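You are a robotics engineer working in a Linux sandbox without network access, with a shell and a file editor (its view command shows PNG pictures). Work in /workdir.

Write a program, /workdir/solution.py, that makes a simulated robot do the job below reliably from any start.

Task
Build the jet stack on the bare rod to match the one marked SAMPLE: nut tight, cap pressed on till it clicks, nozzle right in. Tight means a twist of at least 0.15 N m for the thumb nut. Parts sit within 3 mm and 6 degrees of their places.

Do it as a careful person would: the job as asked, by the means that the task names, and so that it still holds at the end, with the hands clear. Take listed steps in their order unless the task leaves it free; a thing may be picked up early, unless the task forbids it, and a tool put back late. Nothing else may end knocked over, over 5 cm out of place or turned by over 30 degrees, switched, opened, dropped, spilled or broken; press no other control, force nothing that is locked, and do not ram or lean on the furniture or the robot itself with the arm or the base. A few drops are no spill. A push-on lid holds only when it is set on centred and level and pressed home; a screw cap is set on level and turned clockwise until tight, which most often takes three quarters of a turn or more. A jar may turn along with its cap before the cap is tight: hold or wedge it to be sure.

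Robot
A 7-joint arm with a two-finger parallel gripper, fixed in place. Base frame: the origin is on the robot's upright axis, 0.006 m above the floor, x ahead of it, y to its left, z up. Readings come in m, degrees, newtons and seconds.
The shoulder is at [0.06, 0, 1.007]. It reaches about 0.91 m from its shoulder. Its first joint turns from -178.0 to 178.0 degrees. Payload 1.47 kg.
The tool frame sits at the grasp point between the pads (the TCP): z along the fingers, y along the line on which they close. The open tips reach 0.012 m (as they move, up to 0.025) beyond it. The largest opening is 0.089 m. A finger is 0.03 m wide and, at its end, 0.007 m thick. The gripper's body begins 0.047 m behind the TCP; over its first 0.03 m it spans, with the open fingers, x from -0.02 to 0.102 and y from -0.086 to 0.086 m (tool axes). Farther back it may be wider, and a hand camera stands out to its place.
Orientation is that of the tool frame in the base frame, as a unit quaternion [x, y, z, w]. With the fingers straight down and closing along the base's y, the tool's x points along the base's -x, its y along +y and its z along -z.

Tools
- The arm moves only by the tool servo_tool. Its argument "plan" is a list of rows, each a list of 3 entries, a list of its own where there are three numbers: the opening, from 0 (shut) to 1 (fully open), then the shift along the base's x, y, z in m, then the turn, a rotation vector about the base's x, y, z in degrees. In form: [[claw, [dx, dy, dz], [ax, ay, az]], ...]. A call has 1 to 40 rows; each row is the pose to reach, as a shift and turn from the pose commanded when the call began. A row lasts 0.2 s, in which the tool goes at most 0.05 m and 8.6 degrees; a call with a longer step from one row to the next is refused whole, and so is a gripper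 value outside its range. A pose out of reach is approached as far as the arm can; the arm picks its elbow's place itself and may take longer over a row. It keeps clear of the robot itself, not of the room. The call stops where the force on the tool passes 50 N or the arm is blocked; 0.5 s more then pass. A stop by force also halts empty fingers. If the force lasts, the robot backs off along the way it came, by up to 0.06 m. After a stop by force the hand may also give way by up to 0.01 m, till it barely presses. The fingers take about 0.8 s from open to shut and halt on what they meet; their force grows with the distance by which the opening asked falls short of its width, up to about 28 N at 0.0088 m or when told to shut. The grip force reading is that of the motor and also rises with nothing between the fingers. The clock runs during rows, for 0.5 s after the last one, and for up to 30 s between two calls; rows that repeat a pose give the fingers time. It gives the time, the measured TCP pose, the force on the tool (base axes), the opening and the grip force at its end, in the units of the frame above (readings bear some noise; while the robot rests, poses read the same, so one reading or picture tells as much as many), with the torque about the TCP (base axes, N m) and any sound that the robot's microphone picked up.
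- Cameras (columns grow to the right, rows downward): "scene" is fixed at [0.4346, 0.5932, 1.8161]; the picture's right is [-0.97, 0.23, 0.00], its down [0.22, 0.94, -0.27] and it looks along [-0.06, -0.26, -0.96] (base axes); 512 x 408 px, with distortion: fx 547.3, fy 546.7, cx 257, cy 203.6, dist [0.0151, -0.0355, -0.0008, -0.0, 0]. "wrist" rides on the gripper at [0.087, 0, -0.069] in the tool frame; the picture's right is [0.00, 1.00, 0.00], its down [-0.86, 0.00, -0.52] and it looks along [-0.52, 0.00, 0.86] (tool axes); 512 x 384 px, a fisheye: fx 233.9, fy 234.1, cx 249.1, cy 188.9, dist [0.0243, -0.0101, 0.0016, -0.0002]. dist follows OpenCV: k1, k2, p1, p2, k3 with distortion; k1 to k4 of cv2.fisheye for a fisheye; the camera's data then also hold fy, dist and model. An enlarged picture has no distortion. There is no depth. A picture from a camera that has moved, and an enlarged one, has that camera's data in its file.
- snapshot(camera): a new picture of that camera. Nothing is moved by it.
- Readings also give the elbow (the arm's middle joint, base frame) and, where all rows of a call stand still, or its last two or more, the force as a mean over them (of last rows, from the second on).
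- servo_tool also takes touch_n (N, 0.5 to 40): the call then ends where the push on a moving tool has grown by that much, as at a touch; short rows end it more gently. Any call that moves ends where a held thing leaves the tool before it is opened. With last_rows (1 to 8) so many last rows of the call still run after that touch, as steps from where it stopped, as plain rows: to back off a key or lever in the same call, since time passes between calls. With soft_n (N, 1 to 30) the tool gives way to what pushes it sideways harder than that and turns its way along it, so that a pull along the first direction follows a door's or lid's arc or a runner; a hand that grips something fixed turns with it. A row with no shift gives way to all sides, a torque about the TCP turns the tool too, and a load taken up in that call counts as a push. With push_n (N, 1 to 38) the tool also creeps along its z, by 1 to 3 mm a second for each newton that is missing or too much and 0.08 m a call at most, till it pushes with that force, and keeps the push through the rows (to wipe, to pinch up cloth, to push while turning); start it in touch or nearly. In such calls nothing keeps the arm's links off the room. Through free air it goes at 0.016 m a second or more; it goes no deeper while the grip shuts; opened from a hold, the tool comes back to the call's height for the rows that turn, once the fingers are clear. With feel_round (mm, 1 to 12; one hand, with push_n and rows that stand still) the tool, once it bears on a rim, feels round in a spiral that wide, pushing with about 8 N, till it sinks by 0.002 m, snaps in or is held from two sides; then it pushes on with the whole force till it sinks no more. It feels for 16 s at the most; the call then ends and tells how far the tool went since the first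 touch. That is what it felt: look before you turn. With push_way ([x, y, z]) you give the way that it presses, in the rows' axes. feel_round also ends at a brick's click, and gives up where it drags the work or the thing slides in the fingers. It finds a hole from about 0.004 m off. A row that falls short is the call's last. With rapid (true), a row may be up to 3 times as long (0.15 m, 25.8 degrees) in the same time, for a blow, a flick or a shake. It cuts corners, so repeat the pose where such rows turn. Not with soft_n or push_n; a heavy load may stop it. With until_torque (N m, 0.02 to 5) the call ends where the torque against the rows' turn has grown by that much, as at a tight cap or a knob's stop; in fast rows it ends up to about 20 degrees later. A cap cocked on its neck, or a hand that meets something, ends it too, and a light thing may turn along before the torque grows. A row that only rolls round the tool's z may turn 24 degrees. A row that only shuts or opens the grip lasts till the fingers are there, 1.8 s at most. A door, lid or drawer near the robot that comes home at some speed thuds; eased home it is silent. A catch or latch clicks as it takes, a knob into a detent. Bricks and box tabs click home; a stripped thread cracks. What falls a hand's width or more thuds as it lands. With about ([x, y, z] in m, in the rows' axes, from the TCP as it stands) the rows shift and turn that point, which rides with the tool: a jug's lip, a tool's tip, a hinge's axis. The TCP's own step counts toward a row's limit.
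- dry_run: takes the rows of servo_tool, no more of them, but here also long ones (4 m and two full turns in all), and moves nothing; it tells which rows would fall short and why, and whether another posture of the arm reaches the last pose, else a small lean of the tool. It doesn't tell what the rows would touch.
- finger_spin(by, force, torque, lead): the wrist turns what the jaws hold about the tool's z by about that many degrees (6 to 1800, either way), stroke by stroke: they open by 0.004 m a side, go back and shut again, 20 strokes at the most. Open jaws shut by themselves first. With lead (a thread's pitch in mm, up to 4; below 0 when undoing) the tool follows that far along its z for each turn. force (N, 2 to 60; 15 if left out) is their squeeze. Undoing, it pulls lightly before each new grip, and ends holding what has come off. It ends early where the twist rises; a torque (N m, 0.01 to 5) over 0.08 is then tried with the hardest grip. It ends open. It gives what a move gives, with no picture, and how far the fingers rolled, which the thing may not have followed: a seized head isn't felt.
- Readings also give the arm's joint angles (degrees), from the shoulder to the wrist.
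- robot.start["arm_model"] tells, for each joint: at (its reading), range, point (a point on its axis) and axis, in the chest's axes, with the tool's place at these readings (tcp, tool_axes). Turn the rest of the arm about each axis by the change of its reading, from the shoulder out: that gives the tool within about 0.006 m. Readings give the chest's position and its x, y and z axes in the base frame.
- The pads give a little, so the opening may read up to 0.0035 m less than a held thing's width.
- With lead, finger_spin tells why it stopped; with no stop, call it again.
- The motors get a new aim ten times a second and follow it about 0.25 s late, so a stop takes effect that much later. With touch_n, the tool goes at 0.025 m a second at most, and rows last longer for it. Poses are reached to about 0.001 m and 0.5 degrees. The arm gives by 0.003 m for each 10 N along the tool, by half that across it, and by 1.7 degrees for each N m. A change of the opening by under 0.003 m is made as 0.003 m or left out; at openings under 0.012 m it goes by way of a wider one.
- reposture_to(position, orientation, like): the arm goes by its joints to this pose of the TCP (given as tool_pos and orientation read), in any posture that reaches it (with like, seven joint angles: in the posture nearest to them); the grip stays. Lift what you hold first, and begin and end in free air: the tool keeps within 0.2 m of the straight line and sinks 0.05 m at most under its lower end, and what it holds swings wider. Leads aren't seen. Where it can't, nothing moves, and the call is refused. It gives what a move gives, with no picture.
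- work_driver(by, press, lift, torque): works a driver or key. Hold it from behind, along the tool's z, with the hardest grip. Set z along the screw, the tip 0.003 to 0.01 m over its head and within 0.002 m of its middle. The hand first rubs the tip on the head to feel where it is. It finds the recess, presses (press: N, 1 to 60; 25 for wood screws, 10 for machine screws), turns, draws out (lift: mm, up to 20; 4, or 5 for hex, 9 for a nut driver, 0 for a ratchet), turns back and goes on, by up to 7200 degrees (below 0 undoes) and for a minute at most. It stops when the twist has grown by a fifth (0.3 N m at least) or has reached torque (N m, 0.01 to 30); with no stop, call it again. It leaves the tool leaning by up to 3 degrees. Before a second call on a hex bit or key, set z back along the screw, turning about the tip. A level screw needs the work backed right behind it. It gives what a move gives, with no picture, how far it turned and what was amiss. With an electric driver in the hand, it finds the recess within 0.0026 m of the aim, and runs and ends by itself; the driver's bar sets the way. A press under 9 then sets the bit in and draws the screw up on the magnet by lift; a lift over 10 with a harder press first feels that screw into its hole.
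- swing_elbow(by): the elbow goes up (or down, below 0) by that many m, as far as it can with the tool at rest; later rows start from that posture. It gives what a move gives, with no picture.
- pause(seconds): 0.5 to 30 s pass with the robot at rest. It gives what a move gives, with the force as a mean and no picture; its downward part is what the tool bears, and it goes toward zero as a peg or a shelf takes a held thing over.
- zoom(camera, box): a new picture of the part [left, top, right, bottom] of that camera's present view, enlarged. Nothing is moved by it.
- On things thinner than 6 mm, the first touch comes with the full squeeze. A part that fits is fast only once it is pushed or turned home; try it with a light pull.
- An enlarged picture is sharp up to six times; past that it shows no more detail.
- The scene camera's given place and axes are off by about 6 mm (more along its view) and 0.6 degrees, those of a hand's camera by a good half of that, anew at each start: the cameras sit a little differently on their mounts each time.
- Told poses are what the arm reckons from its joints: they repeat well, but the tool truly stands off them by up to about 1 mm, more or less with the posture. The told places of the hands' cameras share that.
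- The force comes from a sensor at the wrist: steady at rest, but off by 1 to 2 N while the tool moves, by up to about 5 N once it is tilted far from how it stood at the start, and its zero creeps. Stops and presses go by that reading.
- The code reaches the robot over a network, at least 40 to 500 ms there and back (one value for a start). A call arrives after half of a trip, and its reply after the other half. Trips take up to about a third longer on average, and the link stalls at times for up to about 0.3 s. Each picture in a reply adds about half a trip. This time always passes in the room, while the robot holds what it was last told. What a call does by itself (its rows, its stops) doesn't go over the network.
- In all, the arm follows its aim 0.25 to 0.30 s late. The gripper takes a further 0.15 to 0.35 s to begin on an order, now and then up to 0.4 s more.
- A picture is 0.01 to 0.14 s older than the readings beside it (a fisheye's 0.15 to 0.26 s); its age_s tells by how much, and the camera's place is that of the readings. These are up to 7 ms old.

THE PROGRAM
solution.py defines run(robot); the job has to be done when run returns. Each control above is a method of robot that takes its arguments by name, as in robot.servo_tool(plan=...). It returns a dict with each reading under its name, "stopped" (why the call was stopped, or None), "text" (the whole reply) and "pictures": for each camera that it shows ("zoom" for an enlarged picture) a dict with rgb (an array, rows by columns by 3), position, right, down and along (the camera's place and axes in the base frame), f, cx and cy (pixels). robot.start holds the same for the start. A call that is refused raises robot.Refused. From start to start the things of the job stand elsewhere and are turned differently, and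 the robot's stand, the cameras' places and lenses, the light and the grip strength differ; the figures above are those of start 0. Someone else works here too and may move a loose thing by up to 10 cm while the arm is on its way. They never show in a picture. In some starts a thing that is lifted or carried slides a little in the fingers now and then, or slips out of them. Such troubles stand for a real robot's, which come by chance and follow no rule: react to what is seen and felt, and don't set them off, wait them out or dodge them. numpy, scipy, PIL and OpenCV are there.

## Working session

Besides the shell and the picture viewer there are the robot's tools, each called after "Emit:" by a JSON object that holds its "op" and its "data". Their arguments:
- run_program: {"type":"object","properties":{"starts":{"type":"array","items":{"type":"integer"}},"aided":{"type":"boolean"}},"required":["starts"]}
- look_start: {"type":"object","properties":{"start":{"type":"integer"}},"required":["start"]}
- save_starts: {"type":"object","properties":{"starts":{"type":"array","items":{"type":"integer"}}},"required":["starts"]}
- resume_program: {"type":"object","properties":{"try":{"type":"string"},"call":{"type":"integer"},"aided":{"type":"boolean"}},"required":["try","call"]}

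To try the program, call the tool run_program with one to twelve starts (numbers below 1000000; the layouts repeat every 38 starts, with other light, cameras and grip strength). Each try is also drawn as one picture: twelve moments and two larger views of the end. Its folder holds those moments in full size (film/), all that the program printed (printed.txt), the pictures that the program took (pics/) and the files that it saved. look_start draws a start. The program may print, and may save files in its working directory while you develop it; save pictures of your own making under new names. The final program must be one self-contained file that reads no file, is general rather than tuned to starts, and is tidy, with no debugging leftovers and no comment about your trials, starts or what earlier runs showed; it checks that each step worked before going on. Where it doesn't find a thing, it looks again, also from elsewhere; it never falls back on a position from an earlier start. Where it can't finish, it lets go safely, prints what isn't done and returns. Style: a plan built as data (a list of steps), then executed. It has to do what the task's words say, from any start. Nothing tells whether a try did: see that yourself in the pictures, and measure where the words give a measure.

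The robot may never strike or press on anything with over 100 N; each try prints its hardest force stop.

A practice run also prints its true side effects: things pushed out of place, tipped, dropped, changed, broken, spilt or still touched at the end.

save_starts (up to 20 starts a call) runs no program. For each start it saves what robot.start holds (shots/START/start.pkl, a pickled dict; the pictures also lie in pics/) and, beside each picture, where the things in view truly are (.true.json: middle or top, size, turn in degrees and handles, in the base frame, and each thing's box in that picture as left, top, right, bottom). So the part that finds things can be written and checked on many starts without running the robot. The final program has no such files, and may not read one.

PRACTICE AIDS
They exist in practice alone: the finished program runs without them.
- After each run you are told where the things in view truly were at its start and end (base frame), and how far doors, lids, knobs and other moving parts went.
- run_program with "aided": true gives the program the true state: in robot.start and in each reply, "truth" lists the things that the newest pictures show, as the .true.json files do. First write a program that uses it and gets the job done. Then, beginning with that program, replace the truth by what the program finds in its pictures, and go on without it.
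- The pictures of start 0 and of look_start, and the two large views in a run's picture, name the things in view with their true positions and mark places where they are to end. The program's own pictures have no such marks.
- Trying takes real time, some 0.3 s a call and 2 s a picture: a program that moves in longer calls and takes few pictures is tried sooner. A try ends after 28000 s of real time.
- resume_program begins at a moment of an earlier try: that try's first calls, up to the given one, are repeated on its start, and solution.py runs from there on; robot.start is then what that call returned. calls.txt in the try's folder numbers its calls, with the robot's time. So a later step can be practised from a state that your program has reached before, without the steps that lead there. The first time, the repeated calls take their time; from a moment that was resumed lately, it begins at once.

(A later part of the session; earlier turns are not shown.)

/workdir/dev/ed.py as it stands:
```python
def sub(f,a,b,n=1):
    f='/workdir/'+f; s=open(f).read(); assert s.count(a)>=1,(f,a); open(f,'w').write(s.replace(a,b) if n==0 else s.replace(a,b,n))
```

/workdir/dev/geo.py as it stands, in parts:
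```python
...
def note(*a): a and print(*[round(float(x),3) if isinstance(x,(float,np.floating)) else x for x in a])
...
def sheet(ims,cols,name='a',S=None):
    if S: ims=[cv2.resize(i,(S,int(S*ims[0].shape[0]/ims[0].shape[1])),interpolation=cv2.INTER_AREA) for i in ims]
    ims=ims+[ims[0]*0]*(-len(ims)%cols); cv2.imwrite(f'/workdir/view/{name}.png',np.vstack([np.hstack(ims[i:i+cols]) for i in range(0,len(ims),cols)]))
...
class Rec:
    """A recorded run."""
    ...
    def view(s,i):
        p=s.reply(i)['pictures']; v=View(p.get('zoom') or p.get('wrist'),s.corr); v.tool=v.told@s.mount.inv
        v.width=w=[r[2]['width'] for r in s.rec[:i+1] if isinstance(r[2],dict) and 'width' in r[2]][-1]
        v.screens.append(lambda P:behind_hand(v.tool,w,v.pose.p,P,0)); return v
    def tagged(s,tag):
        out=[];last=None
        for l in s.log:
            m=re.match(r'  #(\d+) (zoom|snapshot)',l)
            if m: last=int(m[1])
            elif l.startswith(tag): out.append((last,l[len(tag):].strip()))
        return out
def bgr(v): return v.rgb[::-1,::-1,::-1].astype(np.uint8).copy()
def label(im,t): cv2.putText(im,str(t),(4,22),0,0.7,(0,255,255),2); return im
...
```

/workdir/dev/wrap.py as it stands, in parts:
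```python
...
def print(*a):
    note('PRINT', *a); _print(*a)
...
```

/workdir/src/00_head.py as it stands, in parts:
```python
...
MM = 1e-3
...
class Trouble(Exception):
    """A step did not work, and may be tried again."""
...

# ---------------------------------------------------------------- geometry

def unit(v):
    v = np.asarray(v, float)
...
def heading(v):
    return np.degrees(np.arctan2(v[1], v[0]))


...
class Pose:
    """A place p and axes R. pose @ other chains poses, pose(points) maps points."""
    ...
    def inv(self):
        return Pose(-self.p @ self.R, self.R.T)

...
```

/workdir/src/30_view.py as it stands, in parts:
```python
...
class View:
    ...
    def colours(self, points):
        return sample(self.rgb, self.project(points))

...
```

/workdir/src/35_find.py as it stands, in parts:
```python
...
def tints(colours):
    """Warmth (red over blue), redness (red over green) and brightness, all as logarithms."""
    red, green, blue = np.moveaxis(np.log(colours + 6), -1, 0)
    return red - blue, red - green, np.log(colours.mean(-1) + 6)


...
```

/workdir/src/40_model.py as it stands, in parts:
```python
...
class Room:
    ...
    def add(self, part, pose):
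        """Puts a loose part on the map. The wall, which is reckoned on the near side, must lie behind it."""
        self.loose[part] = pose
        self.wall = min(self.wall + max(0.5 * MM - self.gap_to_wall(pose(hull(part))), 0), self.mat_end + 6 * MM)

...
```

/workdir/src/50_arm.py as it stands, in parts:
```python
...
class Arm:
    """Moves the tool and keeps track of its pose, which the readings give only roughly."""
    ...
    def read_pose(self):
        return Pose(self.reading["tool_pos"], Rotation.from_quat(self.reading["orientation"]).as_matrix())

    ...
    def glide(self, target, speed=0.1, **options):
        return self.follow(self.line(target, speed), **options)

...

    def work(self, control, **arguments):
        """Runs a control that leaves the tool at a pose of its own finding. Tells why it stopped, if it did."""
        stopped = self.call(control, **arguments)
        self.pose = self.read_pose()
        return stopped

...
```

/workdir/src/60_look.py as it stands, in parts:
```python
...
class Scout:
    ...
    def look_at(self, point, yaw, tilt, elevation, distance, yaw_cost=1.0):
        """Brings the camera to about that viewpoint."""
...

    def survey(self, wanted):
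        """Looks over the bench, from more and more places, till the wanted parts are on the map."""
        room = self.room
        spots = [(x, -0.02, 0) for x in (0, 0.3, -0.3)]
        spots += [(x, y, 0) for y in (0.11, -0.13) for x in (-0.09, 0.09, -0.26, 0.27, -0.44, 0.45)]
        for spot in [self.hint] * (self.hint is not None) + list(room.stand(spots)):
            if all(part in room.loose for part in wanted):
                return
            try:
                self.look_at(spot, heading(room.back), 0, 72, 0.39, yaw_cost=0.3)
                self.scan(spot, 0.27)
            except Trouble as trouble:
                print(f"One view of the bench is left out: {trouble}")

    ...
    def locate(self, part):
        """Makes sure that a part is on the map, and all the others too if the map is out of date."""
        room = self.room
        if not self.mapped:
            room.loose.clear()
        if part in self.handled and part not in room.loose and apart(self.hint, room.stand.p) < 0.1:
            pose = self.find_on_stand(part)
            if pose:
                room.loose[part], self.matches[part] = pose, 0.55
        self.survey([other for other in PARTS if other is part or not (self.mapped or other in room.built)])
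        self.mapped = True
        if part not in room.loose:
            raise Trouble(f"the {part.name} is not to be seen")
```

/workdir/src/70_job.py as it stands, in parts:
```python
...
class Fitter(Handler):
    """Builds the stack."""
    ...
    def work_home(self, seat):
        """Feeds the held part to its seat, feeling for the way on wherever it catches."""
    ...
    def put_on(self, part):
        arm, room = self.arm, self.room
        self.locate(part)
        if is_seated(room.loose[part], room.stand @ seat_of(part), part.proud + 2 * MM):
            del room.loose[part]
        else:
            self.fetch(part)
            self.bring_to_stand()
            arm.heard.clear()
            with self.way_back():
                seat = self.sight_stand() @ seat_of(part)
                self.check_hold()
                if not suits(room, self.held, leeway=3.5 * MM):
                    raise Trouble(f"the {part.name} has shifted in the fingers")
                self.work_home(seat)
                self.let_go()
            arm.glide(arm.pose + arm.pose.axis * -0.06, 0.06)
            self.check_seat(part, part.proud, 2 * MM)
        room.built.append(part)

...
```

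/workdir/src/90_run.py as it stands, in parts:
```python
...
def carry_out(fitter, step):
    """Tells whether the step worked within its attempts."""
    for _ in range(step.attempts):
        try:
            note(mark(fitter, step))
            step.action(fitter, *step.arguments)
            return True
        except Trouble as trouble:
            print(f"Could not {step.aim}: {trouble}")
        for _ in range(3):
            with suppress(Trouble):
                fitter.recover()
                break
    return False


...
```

```bash
cd /workdir && grep -h "^pick" runs/02[0-8]*/log.txt | sed 's/^pick \([a-z ]*\) [0-9.]* .*lean \([0-9]*\).*/\1 \2/' | sort | uniq -c | grep -v " 0$"; echo; W=150 dev/lg 028_start21 "STEP put the thumb nut" | grep -v -e "^ #" -e "^ ?" -e MARK -e "^stand" | head -90
```

```text
      1 cold cap 180
      1 cold cap 90
     57 ejector nozzle 90
      1 narrow chimney 90
      1 narrow skirt 142
      1 narrowest chimney 90
      1 pick cold cap 1.4204 29.0 0.7872 [-0.5   0.1  -0.14]
      6 wide skirt 180

STEP put the thumb nut in its place
begin get at the thumb nut 1.0674 0.04 16.0
pick thumb nut 0.5757 [-0.42 -0.51 0.14] lean 0.0
PRINT Could not put the thumb nut in its place: it slipped out of the fingers
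STEP put the thumb nut in its place
scan [ 390.02 -167.95 0. ] thumb nut 0.838 0.0
scan [ 658.57 -156.44 0. ] None 0.0 None
scan [117.42 97.55 0. ] ejector nozzle 0.7541 90.0
scan [259.34 3.57 0. ] cold cap 0.8941 0.0
begin get at the thumb nut 1.1375 0.04 16.0
pick thumb nut 0.5567 [-0.84 -0.9 0.29] lean 0.0
PRINT Could not put the thumb nut in its place: the thumb nut is not in the fingers
STEP put the thumb nut in its place
scan [ 390.01 -169.91 0. ] thumb nut 0.8189 0.0
scan [257.67 -10.72 0. ] None 0.0 None
scan [ 660.45 -156.48 0. ] None 0.0 None
scan [265.43 -2.65 0. ] cold cap 0.8831 0.0
scan [116.35 96.39 0. ] ejector nozzle 0.8237 90.0
begin get at the thumb nut 1.1304 0.04 16.0
pick thumb nut 0.5882 [-0.16 -1.12 0.17] lean 0.0
held thumb nut 0.5981 shift [-0.19 0.44 -0.1 ] turn [ 0.15 0.58 -0.11] w 22.0
begin get to the stand 0.0784 0.04 16.5791
held thumb nut 0.6379 shift [ 0.09 -0.01 -0.02] turn [-0.01 0.06 0. ] w 22.0
offer thumb nut [0. 0. 0.] [0.25 0.17 6.59]
seated thumb nut 0.6012 [-0.6 0.61 6.3 ] 0.6362
STEP tighten the thumb nut
on stand thumb nut 0.7314 [0.3 0.08 6.2 ] 0.2944
begin get at the thumb nut 0.0342 0.04 0.0
seated thumb nut 0.5198 [ 0.73 -0.27 -1.31] 0.5796
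STEP put the cold cap in its place
begin get at the cold cap 0.5757 0.04 0.0
pick cold cap 0.8607 [-0.71 -1.34 0.42] lean 0.0
held cold cap 0.7828 shift [-0.21 0.38 -0.48] turn [ 0.28 0.04 -0. ] w 27.6
begin get to the stand 0.0412 0.04 0.2862
held cold cap 0.7936 shift [-0.03 0. 0.04] turn [ 0.01 0. -0.01] w 27.6
held cold cap 0.7691 shift [ 0.01 -0. -0.03] turn [-0.01 0. -0. ] w 27.6
offer cold cap [0. 0. 0.] [0.09 0.66 6.29]
held cold cap 0.7677 shift [ 0.02 0. -0.02] turn [-0.01 0.03 -0. ] w 27.6
offer cold cap [0. 0. 0.] [0.08 0.47 5.81]
offer cold cap [1. 0. 0.] [0.67 0.49 1.11]
seated cold cap 0.9256 [1.07 0.49 1.69] 0.2428
STEP press the cold cap on till it clicks
begin get over the cold cap 0.0023 0.04 0.0
press 8 1.3412
press 16 1.2412
press 24 0.1412
seated cold cap 0.9244 [0.73 0.3 0.45] 0.2566
STEP put the ejector nozzle in its place
begin get at the ejector nozzle 2.4485 0.0054 8.0
pick ejector nozzle 0.7283 [-1.19 -1.48 0.53] lean 90.0
held ejector nozzle 0.6746 shift [ 0.12 0.45 -1.35] turn [ 0.24 -0.08 -0.17] w 18.5
PRINT Could not put the ejector nozzle in its place: it slipped out of the fingers
STEP put the ejector nozzle in its place
on stand ejector nozzle 0.2959 [ 3.56 -5.62 29.93] 1.5424
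on stand ejector nozzle 0.0 [ 3.29 -5.83 31.59] 0.8747
scan [82.38 0.04 0. ] ejector nozzle 0.862 90.0
begin get at the ejector nozzle 1.0798 0.0195 8.0
pick ejector nozzle 0.6959 [-0.83 -1.21 0.46] lean 90.0
held ejector nozzle 0.6323 shift [ 1.6 -0.55 1.57] turn [43.45 0.71 -5.08] w 17.2
begin put the ejector nozzle down 2.3456 0.04 8.2719
scan [199.81 -0.33 0. ] ejector nozzle 0.8039 90.0
begin get at the ejector nozzle 0.5884 0.04 8.0
pick ejector nozzle 0.7241 [-0.71 -1.51 0.5 ] lean 90.0
held ejector nozzle 0.6556 shift [ 1.54 -0.48 1.26] turn [43.22 0.32 -4.98] w 17.2
begin put the ejector nozzle down 1.7677 0.04 7.901
scan [228.8 -1.2 0. ] ejector nozzle 0.8037 90.0
begin get at the ejector nozzle 0.6008 0.04 8.0
pick ejector nozzle 0.7273 [-0.81 -1.71 0.64] lean 90.0
held ejector nozzle 0.6758 shift [ 1.12 0.41 -1.5 ] turn [ 0.46 -0.19 -0.11] w 18.5
begin get to the stand 0.0344 0.04 7.809
held ejector nozzle 0.6325 shift [ 0.09 0.02 -0.09] turn [-0.26 0.01 0.01] w 18.5
held ejector nozzle 0.6329 shift [ 0.12 -0.01 -0.06] turn [ 0.03 0.04 -0.01] w 18.5
offer ejector nozzle [0. 0. 0.] [ 0.11 0.03 14.01]
held ejector nozzle 0.6412 shift [ 0.01 0. -0.01] turn [-0.07 -0. 0. ] w 18.5
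offer ejector nozzle [0. 0. 0.] [ 0.2 -0.1 13.96]
held ejector nozzle 0.6263 shift [ 0.04 0.01 -0.03] turn [-0.03 -0.02 -0.01] w 18.5
offer ejector nozzle [1. 0. 0.] [ 0.72 0.31 14.44]
offer ejector nozzle [-1. 0. 0.] [-0.28 0.11 1.44]
seated ejector nozzle 0.6899 [-1.16 -0.23 2.13] 3.2219
STEP push the ejector nozzle right in
begin get behind the ejector nozzle 0.0294 0.04 0.0
press 8 0.8135
seated ejector nozzle 0.0 [0. 0. 0.] 0.0
on stand ejector nozzle 0.7111 [-0.99 0.04 1.65] 2.9774
STEP take the hand clear
PRINT The stack is built: nut tight, cap clicked on, nozzle right in.
cpu 86.4956
```

```bash
cd /workdir && cat > dev/slips.py <<'E'
exec(open('/workdir/dev/geo.py').read())
for d in sorted(glob.glob('/workdir/runs/'+sys.argv[1])):
    try: r=Rec(d[14:])
    except Exception as e: continue
    part=None
    for l in r.log:
        m=re.match('STEP put the (.*) in its',l)
        if m: part=m[1]
        m=re.match(r'  #(\d+) .*left the tool',l) or re.match(r'DROP (\d+)',l)
        if m:
            i=int(m[1]); a=r.rec[i][2]; T=None
            for j in range(i,min(i+5,len(r.rec))):
                if isinstance(r.rec[j][2],dict): T=([t for t in r.rec[j][2].get('truth') or [] if t['name']==part] or [T])[0]
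            print(d[14:],i,'%-18s'%part,(a['stopped'] or '')[11:17],'of',len(r.rec[i][1].get('plan',[])),'tool',(r.stand.inv(a['tool_pos'])*1e3).round(),'->',T and (r.stand.inv(T['centre'])*1e3).round(),T and T['tilt'])
E
python dev/slips.py '02[2578]*'
```

```text
022_start2 54 widest chimney     ing le of 0 tool [-112.   -2.  185.] -> [-93.  23.  15.] 0
022_start3 56 widest chimney     row 7: of 13 tool [-89.  33. 230.] -> [-128.   45.   16.] 0
022_start8 144 wide skirt         row 6: of 8 tool [  4. -41. 244.] -> [  52. -101.   14.] 147
022_start8 202 wide skirt         row 24 of 25 tool [-383.  -25.  101.] -> [-462.  -20.   10.] 0
025_start11 190 narrow chimney     row 4: of 4 tool [ 202. -152.   83.] -> [ 228. -166.   14.] 90
025_start11 337 cold cap           row 6: of 11 tool [ 63. -28. 196.] -> [108. -17.   7.] 0
027_start18 144 wide chimney       row 5: of 5 tool [213.  77.  82.] -> [207.  82.  15.] 0
027_start18 243 narrow skirt       row 6: of 10 tool [ 45. -69. 201.] -> [  73. -126.   12.] 142
027_start20 165 wide skirt         row 6: of 11 tool [-38. -80. 197.] -> [-98. -49.  11.] 0
027_start21 75 splash ring        row 4: of 14 tool [-208.  -46.  140.] -> [-268.  -60.    5.] 0
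027_start22 315 cold cap           row 6: of 10 tool [ 34. -45. 213.] -> [75.  5.  6.] 180
027_start23 163 narrow chimney     row 5: of 9 tool [ -5. -99. 234.] -> [  -4. -112.   13.] 0
027_start25 97 widest skirt       row 4: of 4 tool [242.  32.  76.] -> [245.  29.  11.] 0
027_start25 265 narrowest chimney  row 7: of 13 tool [156.  16. 179.] -> [197.   0.  10.] 90
027_start25 412 cold cap           row 5: of 5 tool [217. -47.  71.] -> [217. -45.   8.] 0
028_start21 364 thumb nut          row 5: of 5 tool [ 392. -167.   78.] -> [ 391. -166.    7.] 0
028_start21 492 ejector nozzle     row 3: of 3 tool [97.  0. 78.] -> [84.  5.  9.] 90
028_start23 59 widest chimney     row 5: of 5 tool [-236.  -74.   83.] -> [-226.  -76.   16.] 0
028_start23 198 narrow chimney     row 4: of 9 tool [  -5. -102.  198.] -> [  -4. -120.   13.] 0
028_start23 269 narrowest chimney  row 6: of 10 tool [ 56.  27. 212.] -> [108.  45.  12.] 0
028_start31 174 narrow skirt       row 5: of 5 tool [97. 71. 73.] -> [99. 75.  9.] 0
```

```bash
cd /workdir && cat > /tmp/e.py <<'E'
exec(open('/workdir/dev/ed.py').read())
sub('src/00_head.py','''

# ---------------------------------------------------------------- geometry''','''

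class Lost(Trouble):
    """A part is nowhere to be seen, so there is no use in trying again."""


# ---------------------------------------------------------------- geometry''')
f='src/50_arm.py'
sub(f,'''    def work(self, control''','''    def ease_off(self, out):
        """Stops pressing on what the tool bears on."""
        self.glide(Pose(self.read_pose().p + out * 0.3 * MM, self.pose.R), 0.02)

    def work(self, control''')
sub('src/70_job.py','''                self.work_home(seat)
''','''                self.work_home(seat)
                arm.ease_off(seat.axis)
''')
f='src/60_look.py'
sub(f,'''    def survey(self, wanted):
        """Looks over the bench, from more and more places, till the wanted parts are on the map."""''','''    def survey(self, wanted, aside=0):
        """Looks over the bench, from more and more places, till the wanted parts are on the map.
        The camera faces the wall, or so many degrees aside."""''')
sub(f,'self.look_at(spot, heading(room.back), 0, 72, 0.39, yaw_cost=0.3)','self.look_at(spot, heading(room.back) + aside, 0, 72, 0.39, yaw_cost=1 if aside else 0.3)')
sub(f,'''        if part not in room.loose:
            raise Trouble(f"the {part.name} is not to be seen")''','''        for aside in (70, -70):
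            self.survey([part], aside)
        if part not in room.loose:
            raise Lost(f"the {part.name} is not to be seen")''')
sub('src/90_run.py','''            print(f"Could not {step.aim}: {trouble}")
''','''            print(f"Could not {step.aim}: {trouble}")
            if isinstance(trouble, Lost):
                break
''')
E
python /tmp/e.py
cat > dev/x_drop.py <<'E'
# practice-only: lets each part fall once in mid-carry
_call0, _bring0 = Arm.call, Fitter.bring_to_stand
_DROP = dict(done=set(), row=None, rng=None)
def _bring(self):
    if _DROP['rng'] is None: _DROP['rng'] = np.random.default_rng(int(abs(self.room.stand.p.sum()) * 1e7))
    globals()['_print'] = lambda *a: None
    if self.held.part not in _DROP['done'] and _DROP['rng'].random() < 0.7:
        _DROP['row'] = int(_DROP['rng'].integers(3, 9))
    _DROP['done'].add(self.held.part)
    try: _bring0(self)
    finally: _DROP['row'] = None
def _call(self, control, **k):
    n = _DROP['row']
    if n is None or control != 'servo_tool' or len(k['plan']) <= n + 1: return _call0(self, control, **k)
    _DROP['row'] = None; claw = k['plan'][0][0]
    plan = [[min(r[0] + 0.17, 1) if i >= n - 3 else r[0], r[1], r[2]] for i, r in enumerate(k['plan'][:n + 1])]
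    _call0(self, control, plan=plan); note('DROP', len(self.robot.rec) - 1)
    _call0(self, control, plan=[[claw, [0, 0, 0], [0, 0, 0]]])
    return 'stopped: the held thing left the tool'
Arm.call, Fitter.bring_to_stand = _call, _bring
E
python dev/build.py dev/x_drop.py
```

```text
1876 lines
```

Emit:
{"op": "run_program", "data": {"starts": [38,39,40,41,42,43,44,45], "aided": true}}

```text
start 38: the program ran to its end; ended at 1222 s after 583 calls; force stops 0; side effects: none; picture: runs/029_start38/film.png
truly, at the start (base frame, m): splash ring middle [0.337, 0.352, 0.752], turned 84.0 degrees; widest chimney middle [0.157, 0.491, 0.763], turned -150.0 degrees; widest skirt middle [0.447, 0.535, 0.757], turned -155.0 degrees; wide chimney middle [0.303, 0.589, 0.761], turned -175.0 degrees; wide skirt middle [0.066, 0.42, 0.757], turned -11.0 degrees; narrow chimney middle [0.139, 0.35, 0.76], turned -159.0 degrees; narrow skirt middle [0.618, 0.366, 0.757], turned -126.0 degrees; narrowest chimney middle [0.192, 0.41, 0.759], turned 67.0 degrees; narrowest skirt middle [0.067, 0.345, 0.754], turned 87.0 degrees; ejector nozzle middle [0.533, 0.467, 0.755], turned 0.0 degrees; thumb nut middle [0.469, 0.384, 0.753], turned 54.0 degrees; cold cap middle [0.724, 0.417, 0.754], turned -17.0 degrees
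truly, at the end (base frame, m): splash ring middle [0.338, 0.465, 0.782], turned 88.0 degrees; widest chimney middle [0.337, 0.464, 0.793], turned -174.0 degrees; widest skirt middle [0.337, 0.464, 0.81], turned -133.0 degrees; wide chimney middle [0.337, 0.465, 0.828], turned 178.0 degrees; wide skirt middle [0.337, 0.464, 0.843], turned -76.0 degrees; narrow chimney middle [0.337, 0.465, 0.86], turned 9.0 degrees; narrow skirt middle [0.337, 0.464, 0.874], turned -91.0 degrees; narrowest chimney middle [0.337, 0.465, 0.89], turned 53.0 degrees; narrowest skirt middle [0.337, 0.464, 0.9], turned 50.0 degrees; ejector nozzle middle [0.393, 0.461, 0.764], turned 179.0 degrees; cold cap middle [0.337, 0.464, 0.93], turned 18.0 degrees
Looking again: the stands are not in view

start 39: the program ran to its end; ended at 1748 s after 843 calls; force stops 0; side effects: none; picture: runs/029_start39/film.png
truly, at the start (base frame, m): splash ring middle [0.301, 0.04, 0.746], turned 103.0 degrees; widest chimney middle [0.31, -0.345, 0.757], turned 77.0 degrees; widest skirt middle [0.358, -0.463, 0.751], turned 71.0 degrees; wide chimney middle [0.328, -0.1, 0.755], turned -6.0 degrees; wide skirt middle [0.433, 0.104, 0.751], turned 59.0 degrees; narrow chimney middle [0.469, -0.026, 0.754], turned -144.0 degrees; narrow skirt middle [0.556, -0.372, 0.751], turned -111.0 degrees; narrowest chimney middle [0.497, -0.094, 0.753], turned -138.0 degrees; narrowest skirt middle [0.589, -0.243, 0.748], turned 129.0 degrees; ejector nozzle middle [0.482, -0.35, 0.749], turned -120.0 degrees; thumb nut middle [0.281, -0.605, 0.747], turned 93.0 degrees; cold cap middle [0.503, -0.502, 0.748], turned 12.0 degrees
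truly, at the end (base frame, m): splash ring middle [0.442, -0.247, 0.776], turned 0.0 degrees; widest chimney middle [0.442, -0.247, 0.787], turned 51.0 degrees; widest skirt middle [0.442, -0.247, 0.804], turned 104.0 degrees; wide chimney middle [0.442, -0.247, 0.822], turned -69.0 degrees; wide skirt middle [0.442, -0.247, 0.837], turned -4.0 degrees; narrow chimney middle [0.442, -0.247, 0.854], turned 100.0 degrees; narrow skirt middle [0.442, -0.247, 0.867], turned -91.0 degrees; narrowest chimney middle [0.442, -0.247, 0.883], turned -49.0 degrees; narrowest skirt middle [0.442, -0.247, 0.893], turned -35.0 degrees; ejector nozzle middle [0.43, -0.301, 0.758], turned 68.0 degrees; cold cap middle [0.442, -0.246, 0.924], turned 54.0 degrees

start 40: the program ran to its end; ended at 1034 s after 452 calls; force stops 0; side effects: js skirt1 on the floor; picture: runs/029_start40/film.png
truly, at the start (base frame, m): splash ring middle [0.159, 0.389, 0.746], turned -64.0 degrees; widest chimney middle [0.152, 0.556, 0.757], turned -40.0 degrees; widest skirt middle [0.672, 0.289, 0.751], turned 78.0 degrees; wide chimney middle [0.636, 0.101, 0.755], turned 32.0 degrees; wide skirt middle [0.285, 0.539, 0.751], turned 98.0 degrees; narrow chimney middle [0.409, 0.25, 0.754], turned -79.0 degrees; narrow skirt middle [0.414, 0.348, 0.751], turned 85.0 degrees; narrowest chimney middle [0.325, 0.466, 0.753], turned 42.0 degrees; narrowest skirt middle [0.24, 0.463, 0.748], turned -138.0 degrees; ejector nozzle middle [0.55, 0.288, 0.749], turned -68.0 degrees; thumb nut middle [0.492, 0.348, 0.748], turned -60.0 degrees; cold cap middle [0.63, 0.179, 0.748], turned -26.0 degrees
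truly, at the end (base frame, m): splash ring middle [0.419, 0.437, 0.776], turned -71.0 degrees; widest chimney middle [0.419, 0.437, 0.787], turned -55.0 degrees; widest skirt middle [0.419, 0.437, 0.804], turned 132.0 degrees; wide chimney middle [0.419, 0.437, 0.822], turned 70.0 degrees; wide skirt middle [0.08, 0.239, 0.021], turned 32.0 degrees; narrow chimney middle [0.409, 0.25, 0.754], turned -79.0 degrees; narrow skirt middle [0.414, 0.348, 0.751], turned 85.0 degrees; narrowest chimney middle [0.325, 0.466, 0.753], turned 42.0 degrees; narrowest skirt middle [0.24, 0.463, 0.748], turned -138.0 degrees; ejector nozzle middle [0.55, 0.288, 0.749], turned -68.0 degrees; thumb nut middle [0.492, 0.348, 0.748], turned -60.0 degrees; cold cap middle [0.63, 0.179, 0.748], turned -26.0 degrees

start 41: the program ran to its end; ended at 3777 s after 1398 calls; force stops 0; side effects: none; picture: runs/029_start41/film.png
truly, at the start (base frame, m): splash ring middle [0.185, 0.349, 0.745], turned 115.0 degrees; widest chimney middle [0.198, 0.524, 0.756], turned -3.0 degrees; widest skirt middle [0.523, 0.077, 0.75], turned 53.0 degrees; wide chimney middle [0.414, 0.082, 0.754], turned -43.0 degrees; wide skirt middle [0.517, 0.343, 0.75], turned -52.0 degrees; narrow chimney middle [0.29, 0.389, 0.753], turned -45.0 degrees; narrow skirt middle [0.261, 0.304, 0.75], turned 15.0 degrees; narrowest chimney middle [0.353, 0.23, 0.752], turned -166.0 degrees; narrowest skirt middle [0.266, 0.17, 0.747], turned 67.0 degrees; ejector nozzle middle [0.5, 0.254, 0.748], turned -6.0 degrees; thumb nut middle [0.559, 0.151, 0.747], turned 161.0 degrees; cold cap middle [0.623, 0.232, 0.747], turned 131.0 degrees
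truly, at the end (base frame, m): splash ring middle [0.391, 0.325, 0.775], turned -93.0 degrees; widest chimney middle [0.392, 0.324, 0.786], turned -44.0 degrees; widest skirt middle [0.392, 0.325, 0.803], turned 61.0 degrees; wide chimney middle [0.392, 0.325, 0.821], turned -33.0 degrees; wide skirt middle [0.555, 0.383, 0.754], turned 173.0 degrees; narrow chimney middle [0.29, 0.389, 0.753], turned -45.0 degrees; narrow skirt middle [0.261, 0.304, 0.75], turned 15.0 degrees; narrowest chimney middle [0.353, 0.23, 0.752], turned -166.0 degrees; narrowest skirt middle [0.266, 0.17, 0.747], turned 67.0 degrees; ejector nozzle middle [0.5, 0.254, 0.748], turned -6.0 degrees; thumb nut middle [0.559, 0.151, 0.747], turned 161.0 degrees; cold cap middle [0.623, 0.232, 0.747], turned 131.0 degrees

start 42: the program ran to its end; ended at 1915 s after 974 calls; force stops 0; side effects: none; picture: runs/029_start42/film.png
truly, at the start (base frame, m): splash ring middle [0.273, 0.441, 0.753], turned -66.0 degrees; widest chimney middle [0.648, 0.329, 0.764], turned 145.0 degrees; widest skirt middle [0.679, 0.145, 0.758], turned 21.0 degrees; wide chimney middle [0.772, 0.006, 0.762], turned -166.0 degrees; wide skirt middle [0.58, 0.196, 0.758], turned -127.0 degrees; narrow chimney middle [0.37, 0.3, 0.761], turned 15.0 degrees; narrow skirt middle [0.836, -0.02, 0.758], turned 131.0 degrees; narrowest chimney middle [0.448, 0.242, 0.76], turned -42.0 degrees; narrowest skirt middle [0.69, 0.268, 0.755], turned 47.0 degrees; ejector nozzle middle [0.749, 0.202, 0.756], turned -44.0 degrees; thumb nut middle [0.596, 0.062, 0.754], turned -179.0 degrees; cold cap middle [0.733, 0.056, 0.755], turned 139.0 degrees
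truly, at the end (base frame, m): splash ring middle [0.56, 0.291, 0.783], turned 105.0 degrees; widest chimney middle [0.559, 0.29, 0.794], turned 143.0 degrees; widest skirt middle [0.56, 0.29, 0.811], turned 28.0 degrees; wide chimney middle [0.56, 0.291, 0.829], turned -137.0 degrees; wide skirt middle [0.56, 0.291, 0.844], turned -167.0 degrees; narrow chimney middle [0.509, 0.277, 0.767], turned 7.0 degrees; narrow skirt middle [0.836, -0.02, 0.758], turned 131.0 degrees; narrowest chimney middle [0.443, 0.24, 0.76], turned -45.0 degrees; narrowest skirt middle [0.69, 0.268, 0.755], turned 47.0 degrees; ejector nozzle middle [0.749, 0.202, 0.756], turned -44.0 degrees; thumb nut middle [0.596, 0.062, 0.754], turned -179.0 degrees; cold cap middle [0.733, 0.056, 0.755], turned 139.0 degrees

start 43: the program ran to its end; ended at 766 s after 275 calls; force stops 0; side effects: js chimney0 on the floor; picture: runs/029_start43/film.png
truly, at the start (base frame, m): splash ring middle [0.227, 0.541, 0.744], turned 148.0 degrees; widest chimney middle [0.307, 0.331, 0.755], turned -49.0 degrees; widest skirt middle [0.615, 0.007, 0.749], turned 52.0 degrees; wide chimney middle [0.395, 0.161, 0.753], turned -32.0 degrees; wide skirt middle [0.38, 0.248, 0.749], turned 55.0 degrees; narrow chimney middle [0.602, 0.296, 0.752], turned 173.0 degrees; narrow skirt middle [0.468, 0.058, 0.749], turned 63.0 degrees; narrowest chimney middle [0.706, -0.139, 0.751], turned 119.0 degrees; narrowest skirt middle [0.397, 0.389, 0.746], turned -89.0 degrees; ejector nozzle middle [0.669, 0.115, 0.747], turned -83.0 degrees; thumb nut middle [0.49, -0.041, 0.746], turned 41.0 degrees; cold cap middle [0.532, -0.149, 0.746], turned 104.0 degrees
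truly, at the end (base frame, m): splash ring middle [0.227, 0.541, 0.744], turned 148.0 degrees; widest skirt middle [0.615, 0.007, 0.749], turned 52.0 degrees; wide chimney middle [0.391, 0.152, 0.753], turned -23.0 degrees; wide skirt middle [0.38, 0.248, 0.749], turned 55.0 degrees; narrow chimney middle [0.602, 0.296, 0.752], turned 173.0 degrees; narrow skirt middle [0.468, 0.058, 0.749], turned 63.0 degrees; narrowest chimney middle [0.706, -0.139, 0.751], turned 119.0 degrees; narrowest skirt middle [0.397, 0.389, 0.746], turned -89.0 degrees; ejector nozzle middle [0.669, 0.115, 0.747], turned -83.0 degrees; thumb nut middle [0.49, -0.041, 0.746], turned 41.0 degrees; cold cap middle [0.532, -0.149, 0.746], turned 104.0 degrees

start 44: the program ran to its end; ended at 1236 s after 561 calls; force stops 0; side effects: none; picture: runs/029_start44/film.png
truly, at the start (base frame, m): splash ring middle [0.418, 0.459, 0.745], turned 27.0 degrees; widest chimney middle [0.241, 0.606, 0.756], turned -32.0 degrees; widest skirt middle [0.61, 0.246, 0.75], turned 179.0 degrees; wide chimney middle [0.508, 0.288, 0.754], turned -17.0 degrees; wide skirt middle [0.289, 0.512, 0.75], turned -178.0 degrees; narrow chimney middle [0.46, 0.373, 0.753], turned -125.0 degrees; narrow skirt middle [0.517, 0.42, 0.75], turned 175.0 degrees; narrowest chimney middle [0.679, 0.494, 0.752], turned 138.0 degrees; narrowest skirt middle [0.382, 0.373, 0.747], turned -159.0 degrees; ejector nozzle middle [0.715, 0.306, 0.748], turned -77.0 degrees; thumb nut middle [0.724, 0.184, 0.746], turned -152.0 degrees; cold cap middle [0.799, 0.017, 0.747], turned -118.0 degrees
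truly, at the end (base frame, m): splash ring middle [0.604, 0.349, 0.775], turned -5.0 degrees; widest chimney middle [0.604, 0.348, 0.786], turned -82.0 degrees; widest skirt middle [0.604, 0.348, 0.803], turned 178.0 degrees; wide chimney middle [0.604, 0.348, 0.821], turned -31.0 degrees; wide skirt middle [0.604, 0.348, 0.836], turned 134.0 degrees; narrow chimney middle [0.604, 0.348, 0.853], turned -149.0 degrees; narrow skirt middle [0.603, 0.348, 0.866], turned -121.0 degrees; narrowest chimney middle [0.604, 0.348, 0.882], turned 143.0 degrees; narrowest skirt middle [0.604, 0.348, 0.892], turned -145.0 degrees; ejector nozzle middle [0.643, 0.307, 0.757], turned 141.0 degrees; cold cap middle [0.603, 0.348, 0.923], turned -75.0 degrees

start 45: the program ran to its end; ended at 1450 s after 700 calls; force stops 0; side effects: none; picture: runs/029_start45/film.png
truly, at the start (base frame, m): splash ring middle [0.022, 0.531, 0.74], turned -135.0 degrees; widest chimney middle [-0.055, 0.579, 0.751], turned -138.0 degrees; widest skirt middle [0.485, 0.417, 0.745], turned -136.0 degrees; wide chimney middle [0.201, 0.252, 0.749], turned 59.0 degrees; wide skirt middle [0.077, 0.377, 0.745], turned -82.0 degrees; narrow chimney middle [0.156, 0.445, 0.748], turned 81.0 degrees; narrow skirt middle [0.383, 0.413, 0.745], turned 87.0 degrees; narrowest chimney middle [0.211, 0.512, 0.747], turned 15.0 degrees; narrowest skirt middle [0.119, 0.525, 0.742], turned 88.0 degrees; ejector nozzle middle [0.391, 0.298, 0.743], turned 7.0 degrees; thumb nut middle [0.527, 0.212, 0.741], turned -95.0 degrees; cold cap middle [0.557, 0.263, 0.742], turned 49.0 degrees
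truly, at the end (base frame, m): splash ring middle [0.265, 0.417, 0.77], turned -54.0 degrees; widest chimney middle [0.265, 0.416, 0.781], turned 172.0 degrees; widest skirt middle [0.266, 0.416, 0.798], turned -105.0 degrees; wide chimney middle [0.265, 0.416, 0.816], turned -36.0 degrees; wide skirt middle [0.265, 0.416, 0.831], turned -64.0 degrees; narrow chimney middle [0.265, 0.416, 0.848], turned 74.0 degrees; narrow skirt middle [0.266, 0.416, 0.862], turned 96.0 degrees; narrowest chimney middle [0.266, 0.416, 0.878], turned -3.0 degrees; narrowest skirt middle [0.265, 0.416, 0.887], turned 55.0 degrees; ejector nozzle middle [0.313, 0.385, 0.752], turned -121.0 degrees; cold cap middle [0.265, 0.416, 0.918], turned 74.0 degrees
```

```bash
cd /workdir && python dev/slips.py '029*' | cut -c10- | sed 's/  */ /g'; for s in 41 42; do echo == $s; grep PRINT runs/029_start$s/log.txt | cut -c21-120 | uniq -c | tail -14; done
```

```text
38 78 splash ring of 4 tool [ 6. -68. 213.] -> [ 8. -104. 6.] 0
38 217 wide skirt of 4 tool [-170. -10. 141.] -> [-232. -29. 11.] 0
38 269 narrow chimney of 8 tool [-18. -62. 233.] -> [-78. -19. 15.] 90
38 327 narrow skirt of 4 tool [174. -23. 152.] -> [272. -75. 11.] 0
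38 400 narrowest skirt of 4 tool [-160. -70. 149.] -> [-240. -95. 8.] 0
38 488 cold cap of 4 tool [274. 20. 152.] -> [336. -2. 8.] 0
38 543 ejector nozzle of 8 tool [97. -1. 43.] -> [78. -3. 9.] 90
39 57 widest chimney of 8 tool [ 35. -62. 216.] -> [ 63. -81. 15.] 0
39 190 wide skirt of 6 tool [-155. -45. 187.] -> [-162. -74. 9.] 180
39 263 narrow chimney of 7 tool [-30. 9. 233.] -> [-66. 58. 13.] 90
39 344 narrow skirt of 5 tool [ 32. 49. 211.] -> [ 86. 110. 9.] 0
39 402 narrowest chimney of 8 tool [ 2. -30. 245.] -> [-103. -144. 8.] 90
39 479 narrowest skirt of 9 tool [-23. -2. 270.] -> [-57. -26. 9.] 144
39 620 thumb nut of 6 tool [212. 7. 172.] -> None None
40 76 splash ring of 6 tool [-57. -79. 198.] -> [-103. -107. 5.] 0
40 142 widest skirt of 6 tool [127. 43. 201.] -> [198. 51. 10.] 0
40 197 wide chimney of 4 tool [274. -64. 139.] -> [ 347. -120. 14.] 0
40 249 wide skirt of 9 tool [ -3. -38. 271.] -> [-159. -360. -718.] 117
41 56 widest chimney of 5 tool [-139. 38. 191.] -> [-206. 35. 16.] 0
41 115 splash ring of 5 tool [-112. -133. 90.] -> [-136. -126. 5.] 0
41 173 widest skirt of 4 tool [157. -42. 154.] -> [216. -56. 10.] 0
41 224 wide chimney of 4 tool [113. -83. 164.] -> [ 172. -137. 14.] 0
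41 269 wide skirt of 9 tool [ 2. 0. 229.] -> [ 75. 157. 14.] 158
42 55 widest chimney of 5 tool [ 42. 91. 254.] -> [37. 98. 16.] 0
42 113 splash ring of 6 tool [-264. -107. 85.] -> [-286. -101. 5.] 0
42 173 widest skirt of 9 tool [ 4. -1. 227.] -> [-18. -85. 10.] 0
42 247 wide chimney of 7 tool [116. 17. 199.] -> [210. 10. 14.] 0
42 300 wide skirt of 7 tool [ 3. -30. 241.] -> [ 17. -108. 10.] 0
42 361 narrow chimney of 7 tool [ -0. -60. 290.] -> [-25. -46. 19.] 0
43 57 widest chimney of 9 tool [-12. -0. 234.] -> [-1354. -1389. -716.] 90
44 123 wide chimney of 5 tool [ 6. -68. 253.] -> [-11. -81. 14.] 0
44 185 wide skirt of 7 tool [-99. -51. 190.] -> [-171. -57. 10.] 0
44 237 narrow chimney of 6 tool [ -17. -102. 254.] -> None None
44 352 thumb nut of 6 tool [ 32. 0. 224.] -> [129. -13. 6.] 180
44 462 cold cap of 6 tool [177. -6. 174.] -> [262. -29. 7.] 0
45 56 widest chimney of 7 tool [-150. 26. 191.] -> [-222. 22. 17.] 0
45 115 splash ring of 8 tool [-149. -40. 110.] -> [-184. -31. 6.] 0
45 174 widest skirt of 7 tool [166. 17. 290.] -> [176. 73. 11.] 0
45 235 wide chimney of 7 tool [ 7. -25. 247.] -> None None
45 296 wide skirt of 5 tool [-27. -64. 217.] -> [-73. -80. 11.] 0
45 359 narrow chimney of 4 tool [-39. -39. 202.] -> [-86. -29. 14.] 0
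45 419 narrow skirt of 4 tool [ 34. 39. 200.] -> [70. 65. 11.] 0
45 522 thumb nut of 8 tool [ 65. 18. 213.] -> [98. -9. 7.] 0
45 585 cold cap of 7 tool [103. 6. 199.] -> [170. 27. 8.] 0
45 635 ejector nozzle of 8 tool [96. 0. 79.] -> [ 76. -28. 9.] 90
== 41
      1 the widest chimney in its place: it slipped out of the fingers
      1 the splash ring in its place: it slipped out of the fingers
      1 the widest skirt in its place: it slipped out of the fingers
      1 the wide chimney in its place: it slipped out of the fingers
      1 the wide skirt in its place: it slipped out of the fingers
     11 the wide skirt in its place: the wide skirt is not where it was
      1 the wide skirt in its place; put the narrow chimney in its place; put the narrow skirt in its place;
== 42
      1 the widest chimney in its place: it slipped out of the fingers
      1 the splash ring in its place: it slipped out of the fingers
      1 the widest skirt in its place: it slipped out of the fingers
      1 the wide chimney in its place: it slipped out of the fingers
      1 the wide skirt in its place: it slipped out of the fingers
      1 the narrow chimney in its place: it slipped out of the fingers
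      2 the narrow chimney in its place: the narrow chimney is not where it was
      1 the narrow chimney in its place: the hand cannot get at the narrow chimney
      8 the narrow chimney in its place: the narrow chimney is not where it was
      1 the narrow chimney in its place; put the narrow skirt in its place; put the narrowest chimney in its
```

```bash
cd /workdir && cat > /tmp/a.py <<'E'
exec(open('/workdir/dev/geo.py').read())
ims=[]
for d,nm,after in (('029_start41','wide skirt',269),('029_start42','narrow chimney',361)):
    r=Rec(d); sc=[(i,l) for i,l in r.tagged('scan') if nm in l and i>after][:1]; pk=[(i,l) for i,l in r.tagged('pick') if nm in l and i>after][:1]
    print(sc,pk); ims+=[label(cv2.resize(bgr(r.view(i)),(380,380)),i) for i,_ in sc+pk]
sheet(ims,4)
# plate size and tints
r=Rec('029_start42'); i=[i for i,x in enumerate(r.rec) if x[0]=='snapshot'][1]; v=r.view(i)
for st in (r.room.stand,r.room.sample):
  for nm,pts in (('x',[(x,-20,6) for x in range(46,62,2)]),('-x',[(-x,-20,6) for x in range(46,62,2)]),('y',[(15,-y,6) for y in range(42,58,2)])):
    w,rd,li=tints(v.colours(st(np.array(pts)*MM))); print(nm,(rd-w),rd)
t=r.truth['cold cap']; print('cap',np.array(tints(v.colours(np.array([t['centre']])+Z*.007))).T)
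E
python /tmp/a.py
```

```text
[(366, '[ 75.09 145.15   0.  ] wide skirt 0.5503 142.0')] [(370, 'wide skirt 0.2481 [-2.39 -3.61 -0.05] lean 142.0')]
[(395, '[-24.11 -59.69  -0.  ] narrow chimney 0.6314 0.0')] [(399, 'narrow chimney 0.4102 [3.6  3.37 0.5 ] lean 0.0')]
x [0.5  0.51 0.49 0.44 0.37 0.31 0.3  0.32] [-0.54 -0.56 -0.56 -0.53 -0.45 -0.43 -0.43 -0.45]
-x [0.52 0.49 0.45 0.37 0.32 0.31 0.31 0.31] [-0.62 -0.65 -0.61 -0.52 -0.49 -0.49 -0.52 -0.5 ]
y [0.51 0.52 0.51 0.5  0.35 0.27 0.27 0.27] [-0.6  -0.6  -0.55 -0.67 -0.46 -0.37 -0.38 -0.38]
x [-0.09 -0.07  0.02  0.22  0.29  0.29  0.34  0.35] [ 1.92  1.74  1.73  1.51  0.74  0.02 -0.39 -0.6 ]
-x [-0.02  0.05  0.18  0.25  0.2   0.12  0.03 -0.01] [1.67 1.35 1.03 0.58 0.19 0.04 0.   0.01]
y [-0.17 -0.15 -0.02  0.25  0.41  0.35  0.33  0.32] [ 1.68  1.61  1.53  1.48  0.67 -0.02 -0.35 -0.5 ]
cap [[1.28 0.66 4.57]]
```

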